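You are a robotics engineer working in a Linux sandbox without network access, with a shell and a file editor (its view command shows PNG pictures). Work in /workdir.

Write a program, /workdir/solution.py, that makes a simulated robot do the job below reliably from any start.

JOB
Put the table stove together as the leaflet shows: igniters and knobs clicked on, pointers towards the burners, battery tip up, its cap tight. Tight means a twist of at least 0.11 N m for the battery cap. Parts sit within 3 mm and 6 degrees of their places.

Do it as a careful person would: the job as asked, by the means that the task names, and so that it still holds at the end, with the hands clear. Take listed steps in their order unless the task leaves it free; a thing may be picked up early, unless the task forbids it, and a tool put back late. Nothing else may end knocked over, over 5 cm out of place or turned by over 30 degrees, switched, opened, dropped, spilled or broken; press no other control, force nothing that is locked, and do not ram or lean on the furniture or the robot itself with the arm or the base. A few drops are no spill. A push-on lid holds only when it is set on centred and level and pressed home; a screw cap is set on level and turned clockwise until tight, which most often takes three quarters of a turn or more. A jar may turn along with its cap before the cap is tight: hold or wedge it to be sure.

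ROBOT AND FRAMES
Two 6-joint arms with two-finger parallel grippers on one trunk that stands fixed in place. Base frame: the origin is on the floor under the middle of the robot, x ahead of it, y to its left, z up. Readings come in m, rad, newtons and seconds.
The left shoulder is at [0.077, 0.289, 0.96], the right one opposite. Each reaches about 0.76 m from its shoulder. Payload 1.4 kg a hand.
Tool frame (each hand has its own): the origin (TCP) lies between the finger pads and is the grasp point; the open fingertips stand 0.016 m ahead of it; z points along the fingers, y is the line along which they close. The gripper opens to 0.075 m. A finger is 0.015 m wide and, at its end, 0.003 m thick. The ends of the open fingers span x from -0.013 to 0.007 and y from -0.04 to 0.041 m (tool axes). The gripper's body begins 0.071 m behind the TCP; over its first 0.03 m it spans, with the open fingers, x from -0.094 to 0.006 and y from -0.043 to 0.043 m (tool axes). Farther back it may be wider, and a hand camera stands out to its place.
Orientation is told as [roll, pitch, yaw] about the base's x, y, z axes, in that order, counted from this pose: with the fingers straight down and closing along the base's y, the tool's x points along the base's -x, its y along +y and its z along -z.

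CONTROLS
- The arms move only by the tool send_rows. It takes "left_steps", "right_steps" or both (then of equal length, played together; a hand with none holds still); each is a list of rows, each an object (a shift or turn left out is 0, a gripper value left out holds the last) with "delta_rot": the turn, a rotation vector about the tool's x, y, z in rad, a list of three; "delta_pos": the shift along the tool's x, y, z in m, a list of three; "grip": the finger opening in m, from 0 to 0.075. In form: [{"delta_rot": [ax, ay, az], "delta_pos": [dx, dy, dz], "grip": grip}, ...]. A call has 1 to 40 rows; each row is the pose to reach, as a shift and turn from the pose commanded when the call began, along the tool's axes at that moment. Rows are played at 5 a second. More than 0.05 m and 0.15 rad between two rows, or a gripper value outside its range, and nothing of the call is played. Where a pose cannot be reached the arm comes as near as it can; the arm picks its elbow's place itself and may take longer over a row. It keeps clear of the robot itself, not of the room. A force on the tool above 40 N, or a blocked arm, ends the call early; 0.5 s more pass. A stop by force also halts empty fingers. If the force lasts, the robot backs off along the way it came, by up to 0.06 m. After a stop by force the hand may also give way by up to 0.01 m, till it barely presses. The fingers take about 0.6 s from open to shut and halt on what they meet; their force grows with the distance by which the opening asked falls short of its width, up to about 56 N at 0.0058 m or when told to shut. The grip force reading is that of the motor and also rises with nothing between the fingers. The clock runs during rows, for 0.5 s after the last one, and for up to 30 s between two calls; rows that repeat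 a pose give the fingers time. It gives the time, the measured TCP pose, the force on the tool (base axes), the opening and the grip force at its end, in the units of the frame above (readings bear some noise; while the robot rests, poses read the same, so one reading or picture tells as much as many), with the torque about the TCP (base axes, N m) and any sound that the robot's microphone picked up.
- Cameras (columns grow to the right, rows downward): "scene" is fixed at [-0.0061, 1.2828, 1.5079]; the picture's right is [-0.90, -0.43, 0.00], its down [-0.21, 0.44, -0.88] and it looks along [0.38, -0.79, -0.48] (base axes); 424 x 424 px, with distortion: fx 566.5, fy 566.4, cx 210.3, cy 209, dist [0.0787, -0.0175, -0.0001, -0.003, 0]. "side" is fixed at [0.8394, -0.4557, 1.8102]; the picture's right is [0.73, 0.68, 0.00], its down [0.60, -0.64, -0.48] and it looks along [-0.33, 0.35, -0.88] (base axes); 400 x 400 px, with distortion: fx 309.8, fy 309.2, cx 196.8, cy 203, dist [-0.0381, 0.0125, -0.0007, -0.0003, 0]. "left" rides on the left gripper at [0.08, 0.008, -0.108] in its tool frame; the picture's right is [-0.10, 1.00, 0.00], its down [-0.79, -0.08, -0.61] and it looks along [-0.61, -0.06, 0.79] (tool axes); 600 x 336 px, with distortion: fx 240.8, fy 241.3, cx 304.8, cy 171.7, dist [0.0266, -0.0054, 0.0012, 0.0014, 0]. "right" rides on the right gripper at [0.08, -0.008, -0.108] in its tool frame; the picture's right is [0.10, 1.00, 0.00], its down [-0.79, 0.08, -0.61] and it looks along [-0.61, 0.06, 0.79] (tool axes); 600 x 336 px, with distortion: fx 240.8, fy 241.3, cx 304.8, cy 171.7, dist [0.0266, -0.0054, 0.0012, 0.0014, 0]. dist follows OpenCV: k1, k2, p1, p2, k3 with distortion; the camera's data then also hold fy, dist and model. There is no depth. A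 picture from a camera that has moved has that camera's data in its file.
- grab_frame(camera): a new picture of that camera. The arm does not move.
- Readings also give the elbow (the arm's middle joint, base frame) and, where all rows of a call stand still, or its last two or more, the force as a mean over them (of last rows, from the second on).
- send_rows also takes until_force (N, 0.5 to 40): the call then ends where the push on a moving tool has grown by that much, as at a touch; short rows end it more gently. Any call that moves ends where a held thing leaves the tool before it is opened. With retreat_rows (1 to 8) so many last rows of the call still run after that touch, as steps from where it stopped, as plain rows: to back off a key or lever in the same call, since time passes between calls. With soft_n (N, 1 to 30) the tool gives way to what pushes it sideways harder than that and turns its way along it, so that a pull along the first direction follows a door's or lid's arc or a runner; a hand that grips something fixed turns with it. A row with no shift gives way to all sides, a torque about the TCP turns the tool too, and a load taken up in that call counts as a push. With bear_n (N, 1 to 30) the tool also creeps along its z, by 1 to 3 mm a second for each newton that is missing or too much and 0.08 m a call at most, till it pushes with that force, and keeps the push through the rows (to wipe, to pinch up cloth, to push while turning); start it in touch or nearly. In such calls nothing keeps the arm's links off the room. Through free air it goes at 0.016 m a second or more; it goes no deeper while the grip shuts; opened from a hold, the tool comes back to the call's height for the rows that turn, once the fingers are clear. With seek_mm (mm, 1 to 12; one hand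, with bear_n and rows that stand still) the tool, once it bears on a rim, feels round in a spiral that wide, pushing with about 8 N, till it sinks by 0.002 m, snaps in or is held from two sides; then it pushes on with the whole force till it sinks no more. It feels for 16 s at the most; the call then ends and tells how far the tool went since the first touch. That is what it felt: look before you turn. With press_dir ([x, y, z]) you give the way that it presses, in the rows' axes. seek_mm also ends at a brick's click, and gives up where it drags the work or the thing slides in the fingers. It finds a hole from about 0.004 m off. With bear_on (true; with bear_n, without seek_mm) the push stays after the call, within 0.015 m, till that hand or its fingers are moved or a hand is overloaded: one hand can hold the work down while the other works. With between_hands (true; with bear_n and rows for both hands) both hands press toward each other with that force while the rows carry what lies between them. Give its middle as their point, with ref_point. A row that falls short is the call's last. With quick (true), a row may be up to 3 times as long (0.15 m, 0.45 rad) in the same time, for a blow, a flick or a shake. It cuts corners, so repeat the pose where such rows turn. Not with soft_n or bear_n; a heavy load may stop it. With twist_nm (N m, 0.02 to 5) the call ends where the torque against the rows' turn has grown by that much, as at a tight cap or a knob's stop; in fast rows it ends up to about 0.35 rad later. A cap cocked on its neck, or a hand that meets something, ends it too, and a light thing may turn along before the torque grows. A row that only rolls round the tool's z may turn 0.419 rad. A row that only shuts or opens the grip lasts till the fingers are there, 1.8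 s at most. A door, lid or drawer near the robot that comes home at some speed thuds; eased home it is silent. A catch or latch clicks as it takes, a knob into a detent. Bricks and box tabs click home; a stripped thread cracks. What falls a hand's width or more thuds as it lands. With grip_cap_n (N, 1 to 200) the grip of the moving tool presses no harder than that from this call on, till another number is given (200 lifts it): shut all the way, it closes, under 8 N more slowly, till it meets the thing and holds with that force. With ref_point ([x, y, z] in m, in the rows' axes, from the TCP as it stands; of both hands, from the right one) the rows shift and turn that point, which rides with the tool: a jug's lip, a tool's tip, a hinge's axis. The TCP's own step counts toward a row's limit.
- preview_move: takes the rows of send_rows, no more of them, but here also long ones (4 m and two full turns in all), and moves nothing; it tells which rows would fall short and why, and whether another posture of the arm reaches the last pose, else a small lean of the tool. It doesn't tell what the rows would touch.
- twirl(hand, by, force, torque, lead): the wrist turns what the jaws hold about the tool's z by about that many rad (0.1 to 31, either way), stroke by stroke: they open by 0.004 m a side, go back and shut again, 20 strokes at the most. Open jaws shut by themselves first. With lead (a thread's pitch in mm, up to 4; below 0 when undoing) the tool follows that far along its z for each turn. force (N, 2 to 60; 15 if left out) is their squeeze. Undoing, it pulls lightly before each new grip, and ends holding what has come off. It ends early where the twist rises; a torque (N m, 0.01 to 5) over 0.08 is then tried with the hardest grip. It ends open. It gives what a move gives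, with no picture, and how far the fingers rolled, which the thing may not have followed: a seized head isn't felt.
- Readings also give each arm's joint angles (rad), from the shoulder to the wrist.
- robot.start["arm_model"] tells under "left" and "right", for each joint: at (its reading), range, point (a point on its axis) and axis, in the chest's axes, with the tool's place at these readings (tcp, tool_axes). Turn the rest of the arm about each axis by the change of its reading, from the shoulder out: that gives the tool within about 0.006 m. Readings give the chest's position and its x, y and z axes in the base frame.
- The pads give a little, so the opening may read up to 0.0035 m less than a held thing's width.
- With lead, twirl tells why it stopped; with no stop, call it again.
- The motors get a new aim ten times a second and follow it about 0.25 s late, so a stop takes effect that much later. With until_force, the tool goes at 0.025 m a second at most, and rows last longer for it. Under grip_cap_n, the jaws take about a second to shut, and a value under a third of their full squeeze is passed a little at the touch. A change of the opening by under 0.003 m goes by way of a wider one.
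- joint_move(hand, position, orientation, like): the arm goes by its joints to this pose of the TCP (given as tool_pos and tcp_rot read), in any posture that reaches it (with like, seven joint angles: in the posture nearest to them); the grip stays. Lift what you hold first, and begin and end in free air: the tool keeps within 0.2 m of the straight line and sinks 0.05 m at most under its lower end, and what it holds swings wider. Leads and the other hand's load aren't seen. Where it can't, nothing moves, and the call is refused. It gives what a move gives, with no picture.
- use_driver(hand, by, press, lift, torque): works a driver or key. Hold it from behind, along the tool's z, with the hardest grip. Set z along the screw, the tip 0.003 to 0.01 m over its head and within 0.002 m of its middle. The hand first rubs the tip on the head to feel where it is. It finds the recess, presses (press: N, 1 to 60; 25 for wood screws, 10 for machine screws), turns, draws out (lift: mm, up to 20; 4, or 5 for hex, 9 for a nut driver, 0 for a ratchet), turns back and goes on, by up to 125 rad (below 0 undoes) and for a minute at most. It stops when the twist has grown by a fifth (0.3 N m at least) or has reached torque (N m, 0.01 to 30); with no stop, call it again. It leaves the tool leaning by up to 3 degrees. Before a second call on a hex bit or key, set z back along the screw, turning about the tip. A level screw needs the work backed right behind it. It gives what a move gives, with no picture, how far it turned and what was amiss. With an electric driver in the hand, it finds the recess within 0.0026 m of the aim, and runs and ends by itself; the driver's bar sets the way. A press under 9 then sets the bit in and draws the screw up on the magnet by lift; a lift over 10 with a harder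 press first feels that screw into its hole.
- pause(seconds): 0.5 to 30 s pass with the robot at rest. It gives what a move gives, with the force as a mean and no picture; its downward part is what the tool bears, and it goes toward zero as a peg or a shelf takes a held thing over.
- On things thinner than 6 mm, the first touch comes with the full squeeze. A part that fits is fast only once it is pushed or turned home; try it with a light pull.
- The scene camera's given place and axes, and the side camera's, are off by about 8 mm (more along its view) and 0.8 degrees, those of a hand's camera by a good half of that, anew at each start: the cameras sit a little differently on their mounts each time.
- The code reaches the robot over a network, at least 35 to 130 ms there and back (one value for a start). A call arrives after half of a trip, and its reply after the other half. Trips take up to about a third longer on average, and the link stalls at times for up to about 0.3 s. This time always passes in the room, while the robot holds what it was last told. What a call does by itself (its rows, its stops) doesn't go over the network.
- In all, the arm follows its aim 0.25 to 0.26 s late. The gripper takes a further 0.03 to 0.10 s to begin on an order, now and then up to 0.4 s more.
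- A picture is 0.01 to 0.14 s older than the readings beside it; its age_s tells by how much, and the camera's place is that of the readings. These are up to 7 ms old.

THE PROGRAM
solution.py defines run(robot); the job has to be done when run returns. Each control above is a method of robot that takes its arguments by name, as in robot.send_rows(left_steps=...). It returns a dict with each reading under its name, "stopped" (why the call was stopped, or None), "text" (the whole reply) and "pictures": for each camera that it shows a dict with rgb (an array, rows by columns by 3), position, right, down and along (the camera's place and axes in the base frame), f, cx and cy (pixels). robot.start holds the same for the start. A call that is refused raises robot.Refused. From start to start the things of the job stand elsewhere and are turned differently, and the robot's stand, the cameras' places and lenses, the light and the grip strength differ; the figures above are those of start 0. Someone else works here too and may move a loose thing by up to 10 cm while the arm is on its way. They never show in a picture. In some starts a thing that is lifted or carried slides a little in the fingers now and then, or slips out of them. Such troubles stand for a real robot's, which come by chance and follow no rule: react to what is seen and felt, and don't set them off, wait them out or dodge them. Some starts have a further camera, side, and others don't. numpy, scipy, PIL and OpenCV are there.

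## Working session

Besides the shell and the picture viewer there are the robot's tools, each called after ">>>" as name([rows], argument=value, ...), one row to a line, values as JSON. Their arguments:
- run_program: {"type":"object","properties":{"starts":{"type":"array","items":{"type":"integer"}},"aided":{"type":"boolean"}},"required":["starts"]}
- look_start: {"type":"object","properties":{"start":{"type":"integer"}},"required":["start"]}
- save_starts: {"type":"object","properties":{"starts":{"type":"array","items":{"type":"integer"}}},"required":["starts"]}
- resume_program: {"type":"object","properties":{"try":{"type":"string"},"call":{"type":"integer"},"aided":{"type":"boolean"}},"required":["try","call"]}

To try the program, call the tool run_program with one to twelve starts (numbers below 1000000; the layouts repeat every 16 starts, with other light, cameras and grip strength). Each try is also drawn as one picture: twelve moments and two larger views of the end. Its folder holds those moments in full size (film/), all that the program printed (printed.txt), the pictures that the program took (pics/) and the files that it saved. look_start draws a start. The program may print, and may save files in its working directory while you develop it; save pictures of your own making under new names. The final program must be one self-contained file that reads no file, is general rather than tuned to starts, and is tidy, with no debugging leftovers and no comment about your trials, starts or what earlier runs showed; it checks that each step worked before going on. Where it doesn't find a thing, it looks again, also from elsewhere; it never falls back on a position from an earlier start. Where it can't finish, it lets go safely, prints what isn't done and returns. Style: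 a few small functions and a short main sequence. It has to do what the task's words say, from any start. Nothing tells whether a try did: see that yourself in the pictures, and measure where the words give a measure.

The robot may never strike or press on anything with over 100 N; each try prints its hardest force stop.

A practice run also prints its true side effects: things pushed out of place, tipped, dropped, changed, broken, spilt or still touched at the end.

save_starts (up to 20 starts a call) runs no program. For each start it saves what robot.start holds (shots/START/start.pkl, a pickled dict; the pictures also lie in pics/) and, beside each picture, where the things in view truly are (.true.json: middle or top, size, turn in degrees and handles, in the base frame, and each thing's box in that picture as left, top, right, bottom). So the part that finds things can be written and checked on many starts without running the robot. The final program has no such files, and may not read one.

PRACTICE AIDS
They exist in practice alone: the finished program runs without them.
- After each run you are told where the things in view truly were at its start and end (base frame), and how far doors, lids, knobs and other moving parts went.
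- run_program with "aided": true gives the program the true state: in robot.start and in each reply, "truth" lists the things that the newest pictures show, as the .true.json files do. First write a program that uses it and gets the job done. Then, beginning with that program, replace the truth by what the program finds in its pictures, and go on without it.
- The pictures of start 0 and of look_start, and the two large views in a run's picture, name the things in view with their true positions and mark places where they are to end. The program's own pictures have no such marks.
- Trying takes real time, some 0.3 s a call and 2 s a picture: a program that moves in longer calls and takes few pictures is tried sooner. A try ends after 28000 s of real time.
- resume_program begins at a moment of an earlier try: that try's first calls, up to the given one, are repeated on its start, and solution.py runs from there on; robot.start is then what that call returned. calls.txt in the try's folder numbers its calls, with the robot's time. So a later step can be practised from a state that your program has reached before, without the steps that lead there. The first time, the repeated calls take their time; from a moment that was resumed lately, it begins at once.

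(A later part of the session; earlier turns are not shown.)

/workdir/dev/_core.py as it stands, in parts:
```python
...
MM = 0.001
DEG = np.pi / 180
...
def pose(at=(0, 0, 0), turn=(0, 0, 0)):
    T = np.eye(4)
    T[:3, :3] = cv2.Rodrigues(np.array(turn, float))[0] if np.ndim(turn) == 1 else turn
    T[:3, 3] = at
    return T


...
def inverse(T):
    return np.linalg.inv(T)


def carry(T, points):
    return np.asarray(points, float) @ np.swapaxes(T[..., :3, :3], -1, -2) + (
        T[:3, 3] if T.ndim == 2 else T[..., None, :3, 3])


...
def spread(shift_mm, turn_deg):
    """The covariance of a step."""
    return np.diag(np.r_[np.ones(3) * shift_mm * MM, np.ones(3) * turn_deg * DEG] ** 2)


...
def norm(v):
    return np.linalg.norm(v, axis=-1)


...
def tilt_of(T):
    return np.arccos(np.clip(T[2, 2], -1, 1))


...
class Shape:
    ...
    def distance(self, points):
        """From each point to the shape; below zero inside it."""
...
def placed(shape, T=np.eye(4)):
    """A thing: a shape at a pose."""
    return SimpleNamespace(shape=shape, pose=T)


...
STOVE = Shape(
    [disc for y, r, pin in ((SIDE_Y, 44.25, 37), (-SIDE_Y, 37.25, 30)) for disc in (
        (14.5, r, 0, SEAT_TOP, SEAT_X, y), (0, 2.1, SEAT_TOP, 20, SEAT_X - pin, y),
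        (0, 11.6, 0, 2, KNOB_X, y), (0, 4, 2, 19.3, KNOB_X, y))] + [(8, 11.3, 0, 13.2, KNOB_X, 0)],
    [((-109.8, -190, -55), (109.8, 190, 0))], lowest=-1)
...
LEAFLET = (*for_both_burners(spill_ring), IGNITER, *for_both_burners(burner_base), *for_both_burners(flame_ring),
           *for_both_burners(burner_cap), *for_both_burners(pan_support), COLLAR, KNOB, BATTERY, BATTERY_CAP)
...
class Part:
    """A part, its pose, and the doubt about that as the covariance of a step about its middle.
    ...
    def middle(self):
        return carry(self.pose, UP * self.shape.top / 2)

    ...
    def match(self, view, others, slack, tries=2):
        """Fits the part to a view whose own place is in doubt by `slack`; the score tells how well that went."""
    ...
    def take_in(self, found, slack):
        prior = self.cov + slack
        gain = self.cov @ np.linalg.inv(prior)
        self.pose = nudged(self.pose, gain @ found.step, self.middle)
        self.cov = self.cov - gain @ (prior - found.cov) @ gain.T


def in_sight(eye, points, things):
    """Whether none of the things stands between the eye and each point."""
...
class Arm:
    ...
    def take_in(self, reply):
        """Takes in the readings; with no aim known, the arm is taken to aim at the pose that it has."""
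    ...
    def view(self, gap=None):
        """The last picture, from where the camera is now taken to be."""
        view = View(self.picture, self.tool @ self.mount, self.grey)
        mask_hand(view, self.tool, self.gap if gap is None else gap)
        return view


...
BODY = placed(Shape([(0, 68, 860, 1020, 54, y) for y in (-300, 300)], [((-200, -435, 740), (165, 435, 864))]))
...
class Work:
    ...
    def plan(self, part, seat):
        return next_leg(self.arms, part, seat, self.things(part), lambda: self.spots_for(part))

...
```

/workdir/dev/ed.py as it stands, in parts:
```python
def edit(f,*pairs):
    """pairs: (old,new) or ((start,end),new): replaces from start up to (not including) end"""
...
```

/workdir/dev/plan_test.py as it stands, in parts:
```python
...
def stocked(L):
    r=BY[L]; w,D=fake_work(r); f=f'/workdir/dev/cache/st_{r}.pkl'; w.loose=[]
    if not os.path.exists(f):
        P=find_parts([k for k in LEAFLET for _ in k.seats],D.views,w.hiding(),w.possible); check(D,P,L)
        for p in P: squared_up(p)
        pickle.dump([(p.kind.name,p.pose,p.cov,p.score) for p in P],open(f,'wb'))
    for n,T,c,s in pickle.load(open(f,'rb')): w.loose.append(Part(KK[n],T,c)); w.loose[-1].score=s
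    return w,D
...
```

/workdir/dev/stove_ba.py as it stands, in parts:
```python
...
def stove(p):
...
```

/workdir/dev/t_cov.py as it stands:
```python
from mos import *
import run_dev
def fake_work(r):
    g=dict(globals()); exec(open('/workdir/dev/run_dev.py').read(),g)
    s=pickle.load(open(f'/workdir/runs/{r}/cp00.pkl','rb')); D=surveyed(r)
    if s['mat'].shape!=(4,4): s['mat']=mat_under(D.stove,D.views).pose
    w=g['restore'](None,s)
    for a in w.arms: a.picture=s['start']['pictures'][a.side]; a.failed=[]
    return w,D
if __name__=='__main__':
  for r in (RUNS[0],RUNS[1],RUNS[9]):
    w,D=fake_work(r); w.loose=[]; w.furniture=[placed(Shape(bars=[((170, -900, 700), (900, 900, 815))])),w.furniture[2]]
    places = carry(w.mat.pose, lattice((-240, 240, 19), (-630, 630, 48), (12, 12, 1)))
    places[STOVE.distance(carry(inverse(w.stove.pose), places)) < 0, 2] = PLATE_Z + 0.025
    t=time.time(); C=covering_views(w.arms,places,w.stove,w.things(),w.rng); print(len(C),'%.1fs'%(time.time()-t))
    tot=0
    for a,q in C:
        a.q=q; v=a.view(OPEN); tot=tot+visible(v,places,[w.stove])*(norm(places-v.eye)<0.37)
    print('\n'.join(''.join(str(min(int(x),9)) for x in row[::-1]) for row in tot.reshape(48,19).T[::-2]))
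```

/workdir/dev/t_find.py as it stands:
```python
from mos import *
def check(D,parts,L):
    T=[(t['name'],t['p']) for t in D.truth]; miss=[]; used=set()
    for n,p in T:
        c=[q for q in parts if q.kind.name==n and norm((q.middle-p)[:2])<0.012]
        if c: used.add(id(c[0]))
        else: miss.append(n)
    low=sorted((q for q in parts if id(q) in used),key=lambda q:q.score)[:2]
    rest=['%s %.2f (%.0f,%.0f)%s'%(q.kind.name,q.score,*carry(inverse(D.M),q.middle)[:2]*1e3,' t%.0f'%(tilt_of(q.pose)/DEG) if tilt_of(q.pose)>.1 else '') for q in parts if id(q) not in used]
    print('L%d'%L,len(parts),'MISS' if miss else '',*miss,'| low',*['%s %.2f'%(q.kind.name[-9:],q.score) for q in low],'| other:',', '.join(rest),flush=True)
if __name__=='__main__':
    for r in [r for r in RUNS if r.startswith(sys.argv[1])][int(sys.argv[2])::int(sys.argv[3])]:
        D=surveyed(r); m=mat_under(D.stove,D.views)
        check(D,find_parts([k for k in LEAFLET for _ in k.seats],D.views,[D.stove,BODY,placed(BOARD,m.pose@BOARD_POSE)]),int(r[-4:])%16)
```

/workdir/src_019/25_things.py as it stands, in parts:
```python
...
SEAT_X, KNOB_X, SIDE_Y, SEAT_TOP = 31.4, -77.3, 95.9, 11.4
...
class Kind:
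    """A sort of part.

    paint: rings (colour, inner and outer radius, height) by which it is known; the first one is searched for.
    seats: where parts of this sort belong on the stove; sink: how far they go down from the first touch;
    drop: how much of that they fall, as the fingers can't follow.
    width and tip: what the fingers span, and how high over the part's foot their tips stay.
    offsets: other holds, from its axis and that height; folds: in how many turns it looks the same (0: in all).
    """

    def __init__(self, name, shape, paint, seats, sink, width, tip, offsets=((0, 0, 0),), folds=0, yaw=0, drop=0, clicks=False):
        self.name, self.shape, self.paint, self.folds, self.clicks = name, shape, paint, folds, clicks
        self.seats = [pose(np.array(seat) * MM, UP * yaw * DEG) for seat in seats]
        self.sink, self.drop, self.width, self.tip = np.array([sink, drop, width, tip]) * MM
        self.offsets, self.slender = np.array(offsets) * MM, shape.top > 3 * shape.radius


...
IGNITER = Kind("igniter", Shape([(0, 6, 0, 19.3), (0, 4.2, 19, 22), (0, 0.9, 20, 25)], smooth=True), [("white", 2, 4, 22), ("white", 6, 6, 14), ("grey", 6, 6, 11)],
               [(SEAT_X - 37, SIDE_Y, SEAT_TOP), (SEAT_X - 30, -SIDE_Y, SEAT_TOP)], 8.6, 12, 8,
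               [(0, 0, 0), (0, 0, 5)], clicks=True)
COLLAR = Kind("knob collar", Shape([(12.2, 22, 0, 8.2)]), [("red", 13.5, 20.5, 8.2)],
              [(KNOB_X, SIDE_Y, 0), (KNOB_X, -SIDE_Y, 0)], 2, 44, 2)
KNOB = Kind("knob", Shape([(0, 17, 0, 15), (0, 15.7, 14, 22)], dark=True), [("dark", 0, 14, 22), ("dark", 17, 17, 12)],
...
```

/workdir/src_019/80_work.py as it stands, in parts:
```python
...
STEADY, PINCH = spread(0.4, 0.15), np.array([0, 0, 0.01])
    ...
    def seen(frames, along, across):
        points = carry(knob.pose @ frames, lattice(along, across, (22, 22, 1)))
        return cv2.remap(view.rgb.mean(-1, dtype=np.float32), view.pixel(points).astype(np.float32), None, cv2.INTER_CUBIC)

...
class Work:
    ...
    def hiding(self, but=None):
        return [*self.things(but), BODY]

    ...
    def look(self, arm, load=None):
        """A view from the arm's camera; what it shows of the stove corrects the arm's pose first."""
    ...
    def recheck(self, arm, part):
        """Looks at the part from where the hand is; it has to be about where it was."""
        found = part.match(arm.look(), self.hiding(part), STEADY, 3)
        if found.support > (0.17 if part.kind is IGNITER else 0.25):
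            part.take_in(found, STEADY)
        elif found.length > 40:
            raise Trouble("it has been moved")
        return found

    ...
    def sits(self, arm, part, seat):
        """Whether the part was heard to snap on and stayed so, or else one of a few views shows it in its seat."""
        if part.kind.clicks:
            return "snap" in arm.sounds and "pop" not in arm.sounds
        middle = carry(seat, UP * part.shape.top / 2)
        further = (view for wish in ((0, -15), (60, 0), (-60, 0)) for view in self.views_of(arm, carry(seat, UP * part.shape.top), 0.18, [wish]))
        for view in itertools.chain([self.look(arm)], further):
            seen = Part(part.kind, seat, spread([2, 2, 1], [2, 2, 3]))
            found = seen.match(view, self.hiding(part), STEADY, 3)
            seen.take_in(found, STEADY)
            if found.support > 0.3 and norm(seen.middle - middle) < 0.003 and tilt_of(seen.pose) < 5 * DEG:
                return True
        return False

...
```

```bash
cd /workdir; cat dev/run_dev.py; cat dev/plan_test.py; cat dev/tr.sh; cat dev/logw.py
```

```text
import pickle,os,time,json,traceback
def snapshot(w):
    return dict(arms=[{k:v for k,v in vars(a).items() if k!='robot' and k!='chain'} for a in w.arms],stove=w.stove.pose,mat=w.mat.pose,
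        **{g:[{**{k:v for k,v in vars(p).items() if k not in('kind','shape')},'name':p.kind.name,'detail':p.shape is not p.kind.shape} for p in getattr(w,g)] for g in('loose','fitted')})
def restore(robot,s):
    K={k.name:k for k in LEAFLET}; w=Work.__new__(Work); w.arms=[]; w.rng=np.random.default_rng(s["calls"]); w.ruled_out=[]
    for d in s['arms']:
        a=Arm.__new__(Arm); a.chain=Chain(s['start'],d['side']); vars(a).update(d); a.robot=robot; w.arms.append(a)
    w.stove=SimpleNamespace(shape=STOVE,pose=s['stove']); T=s['mat']; w.mat=placed(MAT,T); w.furniture=[w.mat,placed(TABLE,T),placed(BOARD,T@BOARD_POSE)]
    for g in('loose','fitted'):
        setattr(w,g,[])
        for d in s[g]: p=Part(K[d['name']],None,None); vars(p).update(d); p.home=g=='fitted'; p.shape=KNOB_IN_DETAIL if d.get('detail') else p.shape; getattr(w,g).append(p)
    return w
def instrument(robot):
    out=open('trace.txt','w',buffering=1); f=lambda v,k=1e3:' '.join('%.1f'%x for x in np.ravel(v)*k)
    def say(*a): print(robot.calls(),*a,file=out)
    robot.say=say
    def wrap(cls,name,after,before=None):
        if not hasattr(cls,name): return
        g=getattr(cls,name)
        def h(*a,**kw):
            b=before(*a,**kw) if before else None
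            try: r=g(*a,**kw)
            except Trouble as e: say('TROUBLE',name,e); raise
            after(r,b,*a,**kw); return r
        setattr(cls,name,h)
    def sent(r,b,arm,aims,grip=None,**o):
        R=[x for x in robot.log[b:] if x[0]=='send_rows'][-1][2]; went=[v for k,v in R.items() if 'first touch' in k]
        if o or r or R.get('heard'): say('  send',{k:v for k,v in o.items() if k!='press_dir'} or '','t%.0f'%R['time'],'F',f(R[arm.side+'_ft_force'],1),'Mz %.2f'%R[arm.side+'_moment'][2],(r or '')[:100],R.get('heard',''),went and 'went '+f(went))
    wrap(Arm,'send',sent,lambda *a,**k:len(robot.log))
    wrap(Arm,'push',lambda r,b,arm,q,F:say('  push',f(F,1),'F',f(robot.log[-1][2].get(arm.side+'_ft_force',0),1),'moved',f((arm.tool-b)[:3,3]),arm.sounds),lambda arm,q,F:arm.tool_at(q))
    wrap(Arm,'ease',lambda r,b,arm:norm(arm.reading[:3,3]-b)>0.002 and say('  ease',f(arm.reading[:3,3]-b)),lambda arm:arm.reading[:3,3])
    wrap(Arm,'approach',lambda r,b,arm,goal,*a,**k:say('  appr',f(step_between(goal,arm.tool,goal[:3,3])[:3]),'|',f(step_between(goal,arm.tool,goal[:3,3])[3:],1/DEG)))
    wrap(Arm,'correct',lambda r,b,arm,found,p:say('  stove %.2f len %d sur %.1f'%(found.support,found.length,found.surprise),'step',f(found.step[:3])))
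    def viewed(r,b,w,arm,load=None): robot.note('look',arm.side,r.camera,arm.tool,arm.gap,arm.grey,[(getattr(getattr(t,'kind',None),'name','stove'),t.pose) for t in w.hiding()],load and load.kind.name)
    wrap(Work,'look',viewed)
    def matched(n):
        def m(r,b,w,arm,part,*a,**k):
            x=''
            if n=='load':
                S=min((w.stove.pose@s for s in part.kind.seats),key=lambda S:norm(S[:3,3]-part.pose[:3,3])); x='at '+f(part.pose[:3,3]-S[:3,3])+' tilt %.1f gap %.1f'%(tilt_of(part.pose)/DEG,arm.gap*1e3)+(' SLID' if part.taken is not b else '')+('' if arm.sure else ' UNSURE')+(' yaw %.1f'%(wrapped(yaw_of(part.pose)-yaw_of(S),2*np.pi/part.kind.folds)/DEG) if part.kind.folds else '')
            say('  '+n,'%.2f sur %.1f'%(r.support,r.surprise),'step',f(r.step[:3]),x)
            robot.note('look',arm.side,arm.tool@arm.mount,arm.tool,arm.gap,arm.grey,[(part.kind.name,part.pose)],n)
        return m
    wrap(Work,'recheck',matched('recheck')); wrap(Work,'measure_load',matched('load'),lambda w,arm,p:p.taken)
    wrap(Work,'inspect',lambda r,b,w,arm,p,*a:say(' inspect',r,'%.2f'%p.score,'moved',f(p.middle-b),'at',f(p.pose[:3,3]),'tilt %.0f'%(tilt_of(p.pose)/DEG)),lambda w,arm,p,*a:p.middle)
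    wrap(Work,'search',lambda r,b,w,k,v:say(' search',len(v),r,r and '%.2f '%w.loose[-1].score+f(w.loose[-1].middle)))
    wrap(Work,'pick',lambda r,b,w,arm,p,g:say(' picked',arm.side,'z %.1f pitch %.0f gap %.1f'%(p.pose[2,3]*1e3,np.degrees(np.arctan2(g[2,0],-g[2,2])),arm.gap*1e3)))
    for n in('place','find','fit_part','go','tighten'): wrap(Work,n,lambda *a,**k:0)
    wrap(Part,'take_in',lambda r,b,p,found,slack:setattr(robot,'last',(p,found)))
    wrap(Work,'sits',lambda r,b,w,arm,p,T:say(' sits',r,*(() if p.kind.clicks else ('%.2f'%robot.last[1].support,f(robot.last[0].pose[:3,3]-T[:3,3]),'tilt %.1f'%(tilt_of(robot.last[0].pose)/DEG),'yaw %.1f'%(wrapped(yaw_of(robot.last[0].pose)-yaw_of(T))/DEG)))))
    wrap(Work,'thread_left',lambda r,b,w,arm,p:say('  thread',f(r),arm.side))
    wrap(Work,'plan',lambda r,b,w,p,T:say('  plan',r.arm.side,'%.1f'%r.cost,r.last))
    wrap(Work,'take_stock',lambda r,b,w:say('stock',len(w.loose),' '.join('%s:%.2f'%(p.kind.name[0]+p.kind.name.split()[-1][:4],p.score) for p in w.loose),'mat',f(w.mat.pose[:2,3])))
def run(robot):
    cfg=json.load(open('/workdir/dev/cfg.json')); cfg.update(cfg.get(os.getcwd().split('start')[-1],{})); robot=Logged(robot); instrument(robot); exec(open('/workdir/dev/'+cfg['patch']).read() if cfg.get('patch') else '',globals())
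    try:
        if cfg.get('resume'):
            s=pickle.load(open('/workdir/runs/%s/cp%02d.pkl'%tuple(cfg['resume']),'rb')); robot.base=s['calls']; robot.log.append(('base',s['calls'],{},0)); w=restore(robot,s); start=s['start']; first=cfg['resume'][1]
        else: w=Work(robot); w.take_stock(); start=robot.start; first=0
        for k,(kind,seat) in enumerate([(kind,seat) for kind in LEAFLET for seat in kind.seats]+[(BATTERY_CAP,None)]):
            if k<first or k not in cfg.get('only',range(99)): continue
            pickle.dump({**snapshot(w),'start':start,'calls':robot.calls()},open('cp%02d.pkl'%k,'wb'))
            if k>=cfg.get('stop',99) or robot.calls()>cfg.get('most',1250): break
            robot.cap=robot.calls()+cfg.get('cap',260); robot.say('==',k,kind.name,'cpu %.0f'%time.process_time())
            try: w.fit_part(kind,seat) if k<18 else w.fitted[-1].kind is BATTERY_CAP and w.tighten()
            except Trouble as e: robot.say('FAILED',k,e)
            except Cap: robot.say('FAILED',k,'cap'); robot.cap=1e9; [a.grip(OPEN) for a in w.arms]
            except Exception: robot.say(traceback.format_exc()[-700:])
        robot.cap=1e9; globals().get('experiment',lambda w,r:0)(w,robot); w.withdraw(); robot.say('END cpu %.0f'%time.process_time())
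    finally: robot.save()
from t_cov import *
from t_find import check
BY={int(r[-4:])%16:r for r in RUNS if r[:3] in('014','016')}
def stocked(L):
    r=BY[L]; w,D=fake_work(r); f=f'/workdir/dev/cache/st_{r}.pkl'; w.loose=[]
    if not os.path.exists(f):
        P=find_parts([k for k in LEAFLET for _ in k.seats],D.views,w.hiding(),w.possible); check(D,P,L)
        for p in P: squared_up(p)
        pickle.dump([(p.kind.name,p.pose,p.cov,p.score) for p in P],open(f,'wb'))
    for n,T,c,s in pickle.load(open(f,'rb')): w.loose.append(Part(KK[n],T,c)); w.loose[-1].score=s
    return w,D
def dry(w,L):
    out=[]; t0=time.time()
    for k in LEAFLET:
        for seat in k.seats:
            c=[p for p in w.loose if p.kind is k]; S=w.stove.pose@seat; txt=''
            if not c: w.fitted.append(Part(k,S,spread(1,1))); out.append('none'); continue
            p=min(c,key=lambda p:norm(p.middle-S[:3,3]))
            try:
                for _ in range(4):
                    leg=w.plan(p,S); p.pose=leg.target; txt+='%s%.0f'%(leg.arm.side[0].upper(),leg.cost)
                    if leg.last: break
            except Trouble: txt+='XX'
            p.pose=S; w.loose.remove(p); w.fitted.append(p); out.append(txt)
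    try: a,g,ang=stroke_for(w.arms,p,w.things(p)); out.append('%s%.0f'%(a.side[0],ang/DEG))
    except Trouble: out.append('xx')
    print('L%d'%L,'%.0fs'%(time.time()-t0),*out,flush=True)
if __name__=='__main__':
    for L in map(int,sys.argv[1:]): dry(stocked(L)[0],L)
#!/bin/bash
# RUN K [exclude pattern] [max lines]
sed -n "/== $2 /,/== $(($2+1)) /p" /workdir/runs/$1/trace.txt | grep -v "${3:-  stove\|  appr\|  recheck}" | sed 's/  */ /g' | cut -c1-130 | head -${4:-45}
class Cap(BaseException): pass
class Logged:
    """development only: records every call"""
    def __init__(s,robot):
        s._r=robot; s.base=0; s.cap=1e9; s.n=0; s.start=robot.start; s.Refused=robot.Refused; s.log=[('start',{},s._pack(robot.start),time.time())]
    def _pack(s,r):
        r=dict(r); r['pictures']={c:{**p,'rgb':cv2.imencode('.jpg',p['rgb'],[cv2.IMWRITE_JPEG_QUALITY,97,cv2.IMWRITE_JPEG_SAMPLING_FACTOR,cv2.IMWRITE_JPEG_SAMPLING_FACTOR_444])[1]} for c,p in r.get('pictures',{}).items()}
        return r
    def __getattr__(s,n):
        f=getattr(s._r,n)
        def g(**kw):
            if n=='grab_frame' and s.calls()>s.cap: s.cap=1e9; raise Cap
            r=f(**kw); s.n+=1; s.log.append((n,kw,s._pack(r),time.time())); return r
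        return g
    def calls(s): return s.base+s.n
    def note(s,*a): s.log.append(('note',a,{},time.time()))
    def save(s): pickle.dump(s.log,open('log.pkl','wb'))
```

```bash
cd /workdir; ls runs | tail -30 | tr '\n' ' '; grep -n -A45 "PART 16\|part 16\|== 16" runs/019_start1076/trace.txt | head -90 | cut -c1-220
```

```text
016_start1032 016_start1033 016_start1035 016_start1036 016_start1038 016_start1039 017_start1040 017_start1042 017_start1053 017_start1055 018_start1056 018_start1057 018_start1058 018_start1059 018_start1060 018_start1062 018_start1063 018_start1064 018_start1066 018_start1068 018_start1069 018_start1070 019_start1072 019_start1073 019_start1076 019_start1082 019_start1085 019_start1086 019_start1087 020_start5 489:557 == 16 battery cpu 119
490-557 TROUBLE plan no grasp brings it to its place
491-559   stove 0.58 len 683 sur 0.8 step -0.6 2.0 -2.4
492-561  inspect True 0.35 moved 1.2 -2.7 1.0 at 682.5 -259.9 748.5 tilt 48
493-561 TROUBLE plan no grasp brings it to its place
494-561 TROUBLE plan no grasp brings it to its place
495-563   stove 0.51 len 764 sur 0.6 step -1.4 -4.3 1.1
496-565   stove 0.57 len 906 sur 1.6 step 0.6 0.2 -0.5
497-565  inspect True 0.37 moved 0.7 3.4 -0.1 at 683.1 -256.7 748.5 tilt 48
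498-565 TROUBLE plan no grasp brings it to its place
499-565 TROUBLE plan no grasp brings it to its place
500-567   stove 0.54 len 762 sur 0.7 step 1.9 4.7 0.6
501-569   stove 0.63 len 889 sur 1.6 step -0.6 -1.8 -0.0
502-571   stove 0.51 len 3745 sur 1.5 step -0.3 0.8 1.0
503-573   stove 0.54 len 2181 sur 1.0 step -0.1 -0.5 0.1
504-575   stove 0.55 len 1722 sur 1.1 step 0.1 0.6 -0.3
505-575  inspect True 0.45 moved -1.3 -2.5 -0.5 at 682.1 -258.8 747.7 tilt 47
506-575 TROUBLE plan no grasp brings it to its place
507-575 TROUBLE plan no grasp brings it to its place
508-577   stove 0.60 len 735 sur 1.5 step -0.6 -0.6 -1.3
509-579   stove 0.64 len 930 sur 0.9 step -0.2 0.2 0.1
510-581   stove 0.50 len 3762 sur 0.7 step 0.1 -0.2 0.0
511-583   stove 0.53 len 2445 sur 1.1 step 0.3 0.1 0.7
512-585   stove 0.55 len 1699 sur 0.9 step 0.1 -0.2 -0.2
513-585  inspect True 0.48 moved -0.0 0.0 0.2 at 682.4 -258.4 747.5 tilt 46
514-585 TROUBLE plan no grasp brings it to its place
515-585 TROUBLE plan no grasp brings it to its place
516-587   stove 0.54 len 730 sur 0.9 step -0.6 -0.3 -1.0
517-589   stove 0.65 len 887 sur 1.8 step 0.6 -6.4 1.7
518-593   stove 0.56 len 2147 sur 1.8 step -2.0 3.7 1.6
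519-595   stove 0.57 len 1730 sur 1.0 step 2.7 3.8 -2.4
520-595  inspect True 0.43 moved -4.8 2.3 3.3 at 677.9 -256.1 750.5 tilt 45
521-595   plan right 15.6 False
522-597   appr -2.8 0.4 -6.5 | -0.2 0.6 -0.1
523-598   recheck 0.69 sur 3.6 step 4.1 -1.9 -3.6 
524-599   appr 0.9 -0.3 12.1 | 0.6 -0.5 0.7
525-600   appr 4.8 0.2 10.2 | 0.3 -1.5 0.2
526-601   appr 2.2 -0.4 4.8 | 0.0 -0.5 -0.2
527-602 TROUBLE recheck it has been moved
528-602 TROUBLE pick it has been moved
529-602   plan right 25.3 False
530-604   stove 0.72 len 804 sur 0.6 step -0.6 -1.8 1.9
531-605   stove 0.72 len 763 sur 0.1 step -0.0 -0.0 0.0
532-607   stove 0.46 len 3680 sur 2.9 step -1.3 -1.7 -0.2
533-609   stove 0.51 len 2295 sur 2.2 step -0.1 2.7 -0.3
534-611   stove 0.56 len 1756 sur 1.1 step 0.6 -0.0 -0.5
```

```bash
cd /workdir; cat > /tmp/e1.py <<'EOF'
import sys; sys.path.insert(0,'dev')
from ed import edit
edit('src/25_things.py',
 ("""    offsets: other holds, from its axis and that height; folds: in how many turns it looks the same (0: in all).
""","""    offsets: other holds, from its axis and that height; folds: in how many turns it looks the same (0: in all).
    play: how far from its seat it may appear and yet be in it.
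"""),
 ("folds=0, yaw=0, drop=0, clicks=False):","folds=0, yaw=0, drop=0, play=3, clicks=False):"),
 ("self.sink, self.drop, self.width, self.tip = np.array([sink, drop, width, tip]) * MM","self.sink, self.drop, self.width, self.tip, self.play = np.array([sink, drop, width, tip, play]) * MM"),
 ("(KNOB_X, -SIDE_Y, 0)], 2, 44, 2)","(KNOB_X, -SIDE_Y, 0)], 2, 44, 2, play=1.5)"))
edit('src/80_work.py',
 ("if found.support > 0.3 and norm(seen.middle - middle) < 0.003 and tilt_of(seen.pose) < 5 * DEG:","if found.support > 0.3 and max(norm(seen.middle - middle), 0.035 * tilt_of(seen.pose)) < part.kind.play:"),
 ("""        found = part.match(arm.look(), self.hiding(part), STEADY, 3)
        if found.support > (0.17 if part.kind is IGNITER else 0.25):
            part.take_in(found, STEADY)
        elif found.length > 40:
""","""        view = arm.look()
        found = part.match(view, self.hiding(part), STEADY, 3)
        if found.support > (0.17 if part.kind is IGNITER else 0.25):
            part.take_in(found, STEADY)
        elif found.length > 40 and in_sight(view.eye, part.middle[None], [placed(BODY.shape, pose([0.02, 0, 0.01]))])[0]:
"""))
EOF
python /tmp/e1.py; python dev/build.py dev/logw.py dev/run_dev.py; cat dev/t_cov.py | head -30; (cd dev; python plan_test.py 0 1 2 3 4 5 6 7 > /tmp/p1.txt 2>&1 & python plan_test.py 8 9 10 11 12 13 14 15 > /tmp/p2.txt 2>&1; wait); cat /tmp/p1.txt /tmp/p2.txt
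```

```text
from mos import *
import run_dev
def fake_work(r):
    g=dict(globals()); exec(open('/workdir/dev/run_dev.py').read(),g)
    s=pickle.load(open(f'/workdir/runs/{r}/cp00.pkl','rb')); D=surveyed(r)
    if s['mat'].shape!=(4,4): s['mat']=mat_under(D.stove,D.views).pose
    w=g['restore'](None,s)
    for a in w.arms: a.picture=s['start']['pictures'][a.side]; a.failed=[]
    return w,D
if __name__=='__main__':
  for r in (RUNS[0],RUNS[1],RUNS[9]):
    w,D=fake_work(r); w.loose=[]; w.furniture=[placed(Shape(bars=[((170, -900, 700), (900, 900, 815))])),w.furniture[2]]
    places = carry(w.mat.pose, lattice((-240, 240, 19), (-630, 630, 48), (12, 12, 1)))
    places[STOVE.distance(carry(inverse(w.stove.pose), places)) < 0, 2] = PLATE_Z + 0.025
    t=time.time(); C=covering_views(w.arms,places,w.stove,w.things(),w.rng); print(len(C),'%.1fs'%(time.time()-t))
    tot=0
    for a,q in C:
        a.q=q; v=a.view(OPEN); tot=tot+visible(v,places,[w.stove])*(norm(places-v.eye)<0.37)
    print('\n'.join(''.join(str(min(int(x),9)) for x in row[::-1]) for row in tot.reshape(48,19).T[::-2]))
L0 25s L8 R6 L3 R3 L2 R2 L3 R3 L7 R8 L1 R1 L3 R4 L1 R2 L11L2 L2 l120
L1 7s L6 R10 L3 R4 L3 R3 L4 R3 L7 R8 L2 R2 L4 R5 L1 R2 L2 L2 l135
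L2 41s L7 R6 XX R2 L2 R3 L3 R3 L6 R6 L0 R0 L3 R3 L1 R1 R2 R4 r135
L3 32s L7 R6 R23 R3 R5 R2 L3 R2 L7 R6 L0 R0 L4 R3 L1 R1 R2 L3 r135
L4 27s L7 R6 L2 R3 L2 R2 L6 R3 L8 R8 L0 R1 R3 R3 L2 R1 R15R2 R1 r135
L5 47s L6 R6 R9L2 L14R2 L2 R2 L4 R3 L8 R8 L1 R1 L3 L5 L2 R4 R2 R2 r135
L6 15s L7 R7 L7 R6 L2 R2 L3 R5 L6 R7 L0 R0 R4 L3 L3 R5 L2 L1 l135
L7 14s L6 R6 L2 R2 L2 R2 L4 R3 L7 R6 L1 R0 L4 R3 L2 R1 R2 R1 r135
Traceback (most recent call last):
  File "/workdir/dev/plan_test.py", line 1, in <module>
    from t_cov import *
  File "/workdir/dev/t_cov.py", line 1, in <module>
    from mos import *
  File "/workdir/dev/mos.py", line 1, in <module>
    from sv2 import *
  File "/workdir/dev/sv2.py", line 2, in <module>
    from lk import *
  File "/workdir/dev/lk.py", line 2, in <module>
    K={k.name:k.shape for k in LEAFLET}; K['stove']=STOVE
                               ^^^^^^^
NameError: name 'LEAFLET' is not defined
```

```bash
cd /workdir; cat dev/t_why2.py; (cd dev; python plan_test.py 8 9 10 11 > /tmp/p1.txt 2>&1 & sleep 4; python plan_test.py 12 13 14 15 > /tmp/p2.txt 2>&1; wait); cat /tmp/p1.txt /tmp/p2.txt; cd dev; python - <<'EOF'
from plan_test import *
for L in (2,3):
    w,D=stocked(L)
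    print(L,'stove',w.stove.pose[:2,3].round(3),[(p.pose[:3,3].round(3),round(tilt_of(p.pose)/DEG),round(p.score,2)) for p in w.loose if p.kind is IGNITER])
EOF
grep -A14 "== 2 \|== 3 " /workdir/runs/018_start1058/trace.txt /workdir/runs/018_start1059/trace.txt | grep "inspect\|plan\|==" | cut -c1-150
```

```text
from plan_test import *
for spec in sys.argv[1:]:
    L,name,i=spec.split(':'); w,D=stocked(int(L)); k=[k for k in LEAFLET if k.name.endswith(name)][0]
    for kk in LEAFLET[:LEAFLET.index(k)]:
        for s,p in zip(kk.seats,[p for p in w.loose if p.kind is kk]): p.pose=w.stove.pose@s
    p=sorted([p for p in w.loose if p.kind is k],key=lambda p:-tilt_of(p.pose))[int(i)]; g,style=grasps_of(k); th=w.things(p)
    print(spec,'at',p.middle*1e3,'axis',p.pose[:3,2],'stove',carry(inverse(w.stove.pose),p.middle)*1e3)
    for a in w.arms:
        T=(p.pose@g).reshape(-1,4,4); T=T[a.chain.room(a.joints_for(T))>.02]
        if not len(T): continue
        G=np.array([clearance(lifted(T,.002),(opening_for(k),k.width),[t]) for t in th]+[clearance(a.chain.tool(a.joints_for(T)),k.width,[BODY])]); N=[getattr(getattr(t,'kind',None),'name',['stove','table','board','mat'][[STOVE,TABLE,BOARD,MAT].index(t.shape)] if not hasattr(t,'kind') else '') for t in th]+['body']
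        for j in np.argsort(-G.min(0))[:3]: print(' ',a.side,'pitch %.0f head %.0f z %.0f'%(np.arccos(-T[j,2,2])/DEG,np.arctan2(T[j,1,2],T[j,0,2])/DEG,T[j,2,3]*1e3),*['%s %.1f'%(N[m],G[m,j]*1e3) for m in np.argsort(G[:,j])[:2]])
L8 14s L6 R7 L2 R3 L2 R4 L3 L4 L7 R7 L1 R1 L3 R4 L1 R1 L2 L1 l135
L9 33s L6 R8 L2 L46R3 L2 R2 L3 R4 L7 R7 L1 R1 L4 R2 L2 L2 L2 L1 l135
L10 73s L6 R7 R2 XX L2 R2 L3 R4 L7 R5 L0 R0 L5 R3 R2 L13R1 R2 R32 r135
L11 38s L9 R8 R3 L5 L6 R3 L11R3 R3 L14 R8 L2 R2 R6 XX R10R5 L32L27 R8 R7 xx
L12 25s L5 R8 L3 R1 R2 R2 L4 R2 L9 R5 L1 R0 L5 R2 L2 R1 R2 R11 r135
L13 18s L6 R7 L2 L2 L2 R2 L4 R3 L6 R7 L0 R0 L3 R3 L5 L4 L2 L1 l135
L14 35s L6 R10 L12 L5 L2 R2 L4 R3 L10 R8 L1 R2 L4 R3 L1 R1 R2 R2 r120
L15 18s L5 R6 L2 R2 L2 R2 L3 R2 L7 R5 L0 R0 L3 R3 L3 L3 R2 R1 r135
2 stove [ 0.46 -0.03] [(array([0.27, 0.18, 0.75]), 0, np.float64(0.59)), (array([0.24, 0.05, 0.75]), 90, np.float64(0.43))]
3 stove [0.46 0.04] [(array([ 0.32, -0.14,  0.75]), 0, np.float64(0.7)), (array([ 0.61, -0.02,  0.75]), 0, np.float64(0.69))]
/workdir/runs/018_start1058/trace.txt:140 == 2 igniter cpu 89
/workdir/runs/018_start1058/trace.txt-140   plan left 1.5 True
/workdir/runs/018_start1058/trace.txt-145  inspect True 0.75 moved 0.1 0.7 -0.4 at 275.2 178.2 749.6 tilt 0
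/workdir/runs/018_start1058/trace.txt-145   plan left 1.6 True
/workdir/runs/018_start1058/trace.txt:170 == 3 igniter cpu 96
/workdir/runs/018_start1058/trace.txt-170   plan right 25.1 False
/workdir/runs/018_start1058/trace.txt-175  inspect True 0.43 moved 1.8 1.6 -1.5 at 258.3 53.0 746.6 tilt 89
/workdir/runs/018_start1058/trace.txt-175   plan left 28.1 False
/workdir/runs/018_start1059/trace.txt:146 == 2 igniter cpu 93
/workdir/runs/018_start1059/trace.txt-146   plan right 35.6 True
/workdir/runs/018_start1059/trace.txt-150  inspect True 0.61 moved -0.2 -1.5 0.8 at 606.0 -14.4 749.3 tilt 0
/workdir/runs/018_start1059/trace.txt-150   plan right 28.1 True
/workdir/runs/018_start1059/trace.txt:203 == 3 igniter cpu 133
/workdir/runs/018_start1059/trace.txt-203   plan right 3.2 True
/workdir/runs/018_start1059/trace.txt-207  inspect True 0.46 moved 0.0 -0.1 -0.3 at 322.5 -145.2 749.7 tilt 0
/workdir/runs/018_start1059/trace.txt-207   plan right 3.2 True
```

```bash
cd /workdir/dev; python t_why2.py 2:igniter:0 10:igniter:0 10:"battery cap":0 4:battery:0 3:igniter:1; cd ..; bash dev/tr.sh 018_start1058 3 | head -30
```

```text
2:igniter:0 at [248.6   51.25 749.05] axis [ 1.   -0.03 -0.01] stove [-215.28   77.26  -55.95]
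  left pitch 10 head 178 z 761 stove -5.6 battery -1.3
  left pitch 15 head -93 z 760 body -7.0 table 2.2
  left pitch 0 head 178 z 760 body -7.8 stove 4.3
  right pitch 0 head 178 z 760 body -1.8 stove 4.3
  right pitch 15 head -93 z 760 body -4.0 table 2.2
  right pitch 15 head 90 z 760 body -4.1 battery -2.1
10:igniter:0 at [204.62  49.46 752.47] axis [ 1.    0.09 -0.02] stove [-202.06  185.95  -52.53]
  left pitch 49 head -113 z 761 mat -7.8 body -6.6
  left pitch 51 head -119 z 761 stove -12.8 mat -9.5
  left pitch 1 head -175 z 764 body -13.2 stove -2.0
  right pitch 19 head -122 z 764 stove -14.7 body -9.0
  right pitch 1 head -175 z 764 body -14.7 stove -2.0
  right pitch 11 head -175 z 764 stove -17.8 body -2.9
10:battery cap:0 at [ 232.39 -375.7   758.8 ] axis [-0.41 -0.01  0.91] stove [-203.63 -240.11  -46.2 ]
  left pitch 49 head -101 z 767 body -25.1 stove -10.4
  left pitch 46 head -99 z 767 body -25.2 stove -7.7
  left pitch 55 head -87 z 766 body -29.0 mat 0.0
  right pitch 15 head -97 z 769 body -2.1 stove 8.3
  right pitch 6 head -178 z 769 body -2.2 mat 7.8
  right pitch 9 head -122 z 769 stove -2.8 body -2.4
4:battery:0 at [ 696.88 -257.39  775.86] axis [0.67 0.02 0.74] stove [ 184.78 -172.53  -29.14]
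  right pitch 55 head 40 z 796 board 7.7 stove 20.9
  right pitch 64 head 35 z 795 mat 2.3 board 9.3
  right pitch 50 head 22 z 797 stove -6.4 board 11.8
3:igniter:1 at [605.55 -17.24 761.54] axis [0. 0. 1.] stove [148.38 -54.25 -43.46]
  left pitch 40 head -45 z 778 stove -12.1 large spill ring -2.9
  left pitch 40 head -30 z 778 stove -12.1 large spill ring -2.9
  left pitch 40 head -30 z 773 stove -17.1 large spill ring -0.6
  right pitch 30 head 30 z 778 stove -1.2 small spill ring 9.6
  right pitch 30 head 15 z 778 stove -1.2 small spill ring 11.5
  right pitch 35 head -15 z 778 small spill ring -3.2 stove -1.2
170 == 3 igniter cpu 96
170 plan right 25.1 False
175 inspect True 0.43 moved 1.8 1.6 -1.5 at 258.3 53.0 746.6 tilt 89
175 plan left 28.1 False
189 picked left z 746.5 pitch 100 gap 11.0
191 load 0.51 sur 0.4 step 0.4 -0.0 0.1 at -47.9 58.8 14.1 tilt 90.4 gap 11.0
194 load 0.41 sur 0.4 step 0.4 -0.0 0.1 at -49.3 59.8 9.4 tilt 89.9 gap 11.0
196 load 0.41 sur 0.4 step 0.3 -0.0 0.0 at -48.8 61.0 -0.5 tilt 90.2 gap 11.0
199 plan right 9.3 True
204 inspect False 0.43 moved 0.0 0.0 0.0 at 409.5 129.3 810.6 tilt 90
211 search 3 False False
260 search 24 True 0.20 462.0 -163.0 818.2
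260 plan right 8.4 True
264 inspect False 0.20 moved 0.0 0.0 0.0 at 471.2 -161.8 809.8 tilt 48
314 search 24 True 0.29 394.3 128.1 811.3
314 plan left 12.0 True
319 inspect True 0.41 moved 2.2 1.1 -0.8 at 409.1 129.4 810.4 tilt 90
319 plan right 9.3 True
339 picked right z 810.4 pitch 15 gap 10.6
341 load 0.00 sur 0.0 step 0.0 0.0 0.0 at -6.8 -1.0 30.9 tilt 1.0 gap 10.6
343 load 0.00 sur 0.0 step 0.0 0.0 0.0 at -4.2 1.8 23.4 tilt 1.3 gap 10.6
346 load 0.00 sur 0.0 step 0.0 0.0 0.0 at 0.1 0.0 14.0 tilt 0.2 gap 10.6
349 send {'bear_n': 3} t1029 F 0.4 2.1 6.9 Mz -0.04 snap []
350 load 0.00 sur 0.0 step 0.0 0.0 0.0 at -0.3 -0.4 2.4 tilt 0.3 gap 10.7
353 sits True
353 == 4 large burner base cpu 299
```

```bash
cd /workdir/dev; cat > t_shift.py <<'EOF'
from plan_test import *
def upto(w,kind):
    for k in LEAFLET[:LEAFLET.index(kind)]:
        for s in k.seats:
            c=[p for p in w.loose if p.kind is k]
            p=c[0] if c else Part(k,None,spread(1,1))
            if c: w.loose.remove(p)
            p.pose=w.stove.pose@s; w.fitted.append(p)
def shift(w,by):
    for t in [w.stove]+w.fitted: t.pose=pose(by)@t.pose
def gap_to_loose(w):
    return sorted((round(1e3*STOVE.distance(carry(inverse(w.stove.pose)@p.pose,p.shape.points)).min()),p.kind.name) for p in w.loose)[:2]
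if __name__=='__main__':
  for spec in sys.argv[1:]:
    L,i,s,*bys=spec.split(':'); w,D=stocked(int(L)); upto(w,IGNITER)
    p=sorted([p for p in w.loose if p.kind is IGNITER],key=lambda p:-tilt_of(p.pose))[int(i)]
    for by in bys:
        by=np.r_[np.array(by.split(','),float),0]*MM; shift(w,by)
        try: leg=w.plan(p,w.stove.pose@IGNITER.seats[int(s)]); r='%s %.1f %s'%(leg.arm.side,leg.cost,leg.last)
        except Trouble: r='XX'
        print(L,by[:2]*1e3,r,gap_to_loose(w),flush=True); shift(w,-by)
EOF
(python t_shift.py 2:0:1:0,0:20,0:40,0 3:1:0:0,0:-20,0:-40,0 > /tmp/p1.txt 2>&1 & sleep 4; python t_shift.py 10:0:0:0,0:20,0:40,0:28,-28:0,-40:60,0 > /tmp/p2.txt 2>&1; wait); cat /tmp/p1.txt /tmp/p2.txt
python - <<'EOF'
from plan_test import *
for L in (11,5,10):
    w,D=stocked(L); print(L,w.stove.pose[:2,3],'mat',w.mat.pose[:2,3])
    for p in sorted(w.loose,key=lambda p:STOVE.distance(carry(inverse(w.stove.pose)@p.pose,p.shape.points)).min())[:7]:
        print('  ',p.kind.name,(1e3*(p.middle-w.stove.pose[:3,3])[:2]).round(),round(1e3*STOVE.distance(carry(inverse(w.stove.pose)@p.pose,p.shape.points)).min()))
EOF
```

```text
2 [0. 0.] XX [(33, 'large burner base'), (43, 'battery')]
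2 [20.  0.] left 16.8 False [(33, 'large burner base'), (63, 'battery')]
2 [40.  0.] left 16.9 False [(33, 'large burner base'), (83, 'battery')]
3 [0. 0.] right 23.0 True [(21, 'igniter'), (28, 'knob collar')]
3 [-20.   0.] right 12.2 True [(1, 'igniter'), (27, 'knob collar')]
3 [-40.   0.] right 5.1 True [(-16, 'igniter'), (27, 'knob collar')]
10 [0. 0.] XX [(31, 'small flame ring'), (32, 'large burner base')]
10 [20.  0.] left 32.0 True [(29, 'small flame ring'), (33, 'large burner base')]
10 [40.  0.] left 12.5 True [(28, 'small flame ring'), (35, 'large burner base')]
10 [ 28. -28.] left 29.9 False [(1, 'small flame ring'), (62, 'large burner base')]
10 [  0. -40.] left 20.3 False [(-9, 'small flame ring'), (43, 'knob')]
10 [60.  0.] left 12.5 True [(27, 'small flame ring'), (36, 'large burner base')]
11 [ 0.63 -0.09] mat [ 0.6  -0.08]
   knob [-128.  228.] 26
   large burner base [-55. 251.] 29
   large spill ring [ 72. 290.] 38
   knob [-107. -244.] 43
   battery cap [-189. -151.] 54
   small spill ring [  50. -338.] 87
   small burner base [ -75. -306.] 98
5 [ 0.57 -0.04] mat [ 0.56 -0.03]
   knob [-83. 243.] 34
   battery cap [-163.   32.] 37
   small spill ring [  81. -293.] 43
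   large spill ring [ 92. 320.] 66
   knob collar [-203. -167.] 67
   large burner base [-204.  132.] 71
   battery [-202.  -61.] 83
10 [ 0.42 -0.12] mat [ 0.41 -0.12]
   small flame ring [ -35. -246.] 31
   large burner base [-53. 248.] 32
   large spill ring [ 70. 294.] 32
   small spill ring [ 109. -286.] 44
   knob [-169.  -59.] 46
   igniter [-110.  239.] 50
   igniter [-214.  172.] 80
```

>>> look_start(start=11)

```text
time: 0.0
left_tool_pos: [0.2893, 0.4158, 0.9898]
left_tcp_rot: [0.007, 0.023, 0.012]
left_ft_force: [-0.7, -0.1, -0.1]
left_moment: [0.0, 0.0, 0.03]
left_finger_gap: 0.0752
left_grasp_force: 0.0
left_joint angles: [-0.393, 0.112, 0.0, 1.674, 1.375, 1.585, -0.38]
left_elbow: [0.1066, 0.319, 1.2206]
right_tool_pos: [0.225, -0.5005, 0.9895]
right_tcp_rot: [0.0, 0.002, -0.012]
right_ft_force: [0.3, -0.4, -1.2]
right_moment: [0.0, -0.02, 0.01]
right_finger_gap: 0.0749
right_grasp_force: 0.1
right_joint angles: [-0.766, 0.068, 0.0, 1.719, 1.356, 1.573, -0.752]
right_elbow: [0.088, -0.3267, 1.2229]
chest position: [-0.0001, -0.0002, 0.9601]
chest axes: [[1.0, 0.0004, 0.0], [-0.0004, 1.0, 0.0], [0.0, 0.0, 1.0]]
pictures: runs/021_start11/pics/000_scene.png, runs/021_start11/pics/000_right.png, runs/021_start11/pics/000_left.png, runs/021_start11/pics/000_side.png
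```

```bash
cd /workdir; python - <<'EOF'
import cv2,numpy as np
a=cv2.imread('runs/021_start11/pics/000_side.png'); b=cv2.imread('runs/021_start11/pics/000_scene.png'); print(a.shape,b.shape)
cv2.imwrite('v/a.png',np.hstack([cv2.resize(x,(700,700),interpolation=cv2.INTER_CUBIC) for x in (a,b)]))
EOF
```

```text
(400, 400, 3) (424, 424, 3)
```

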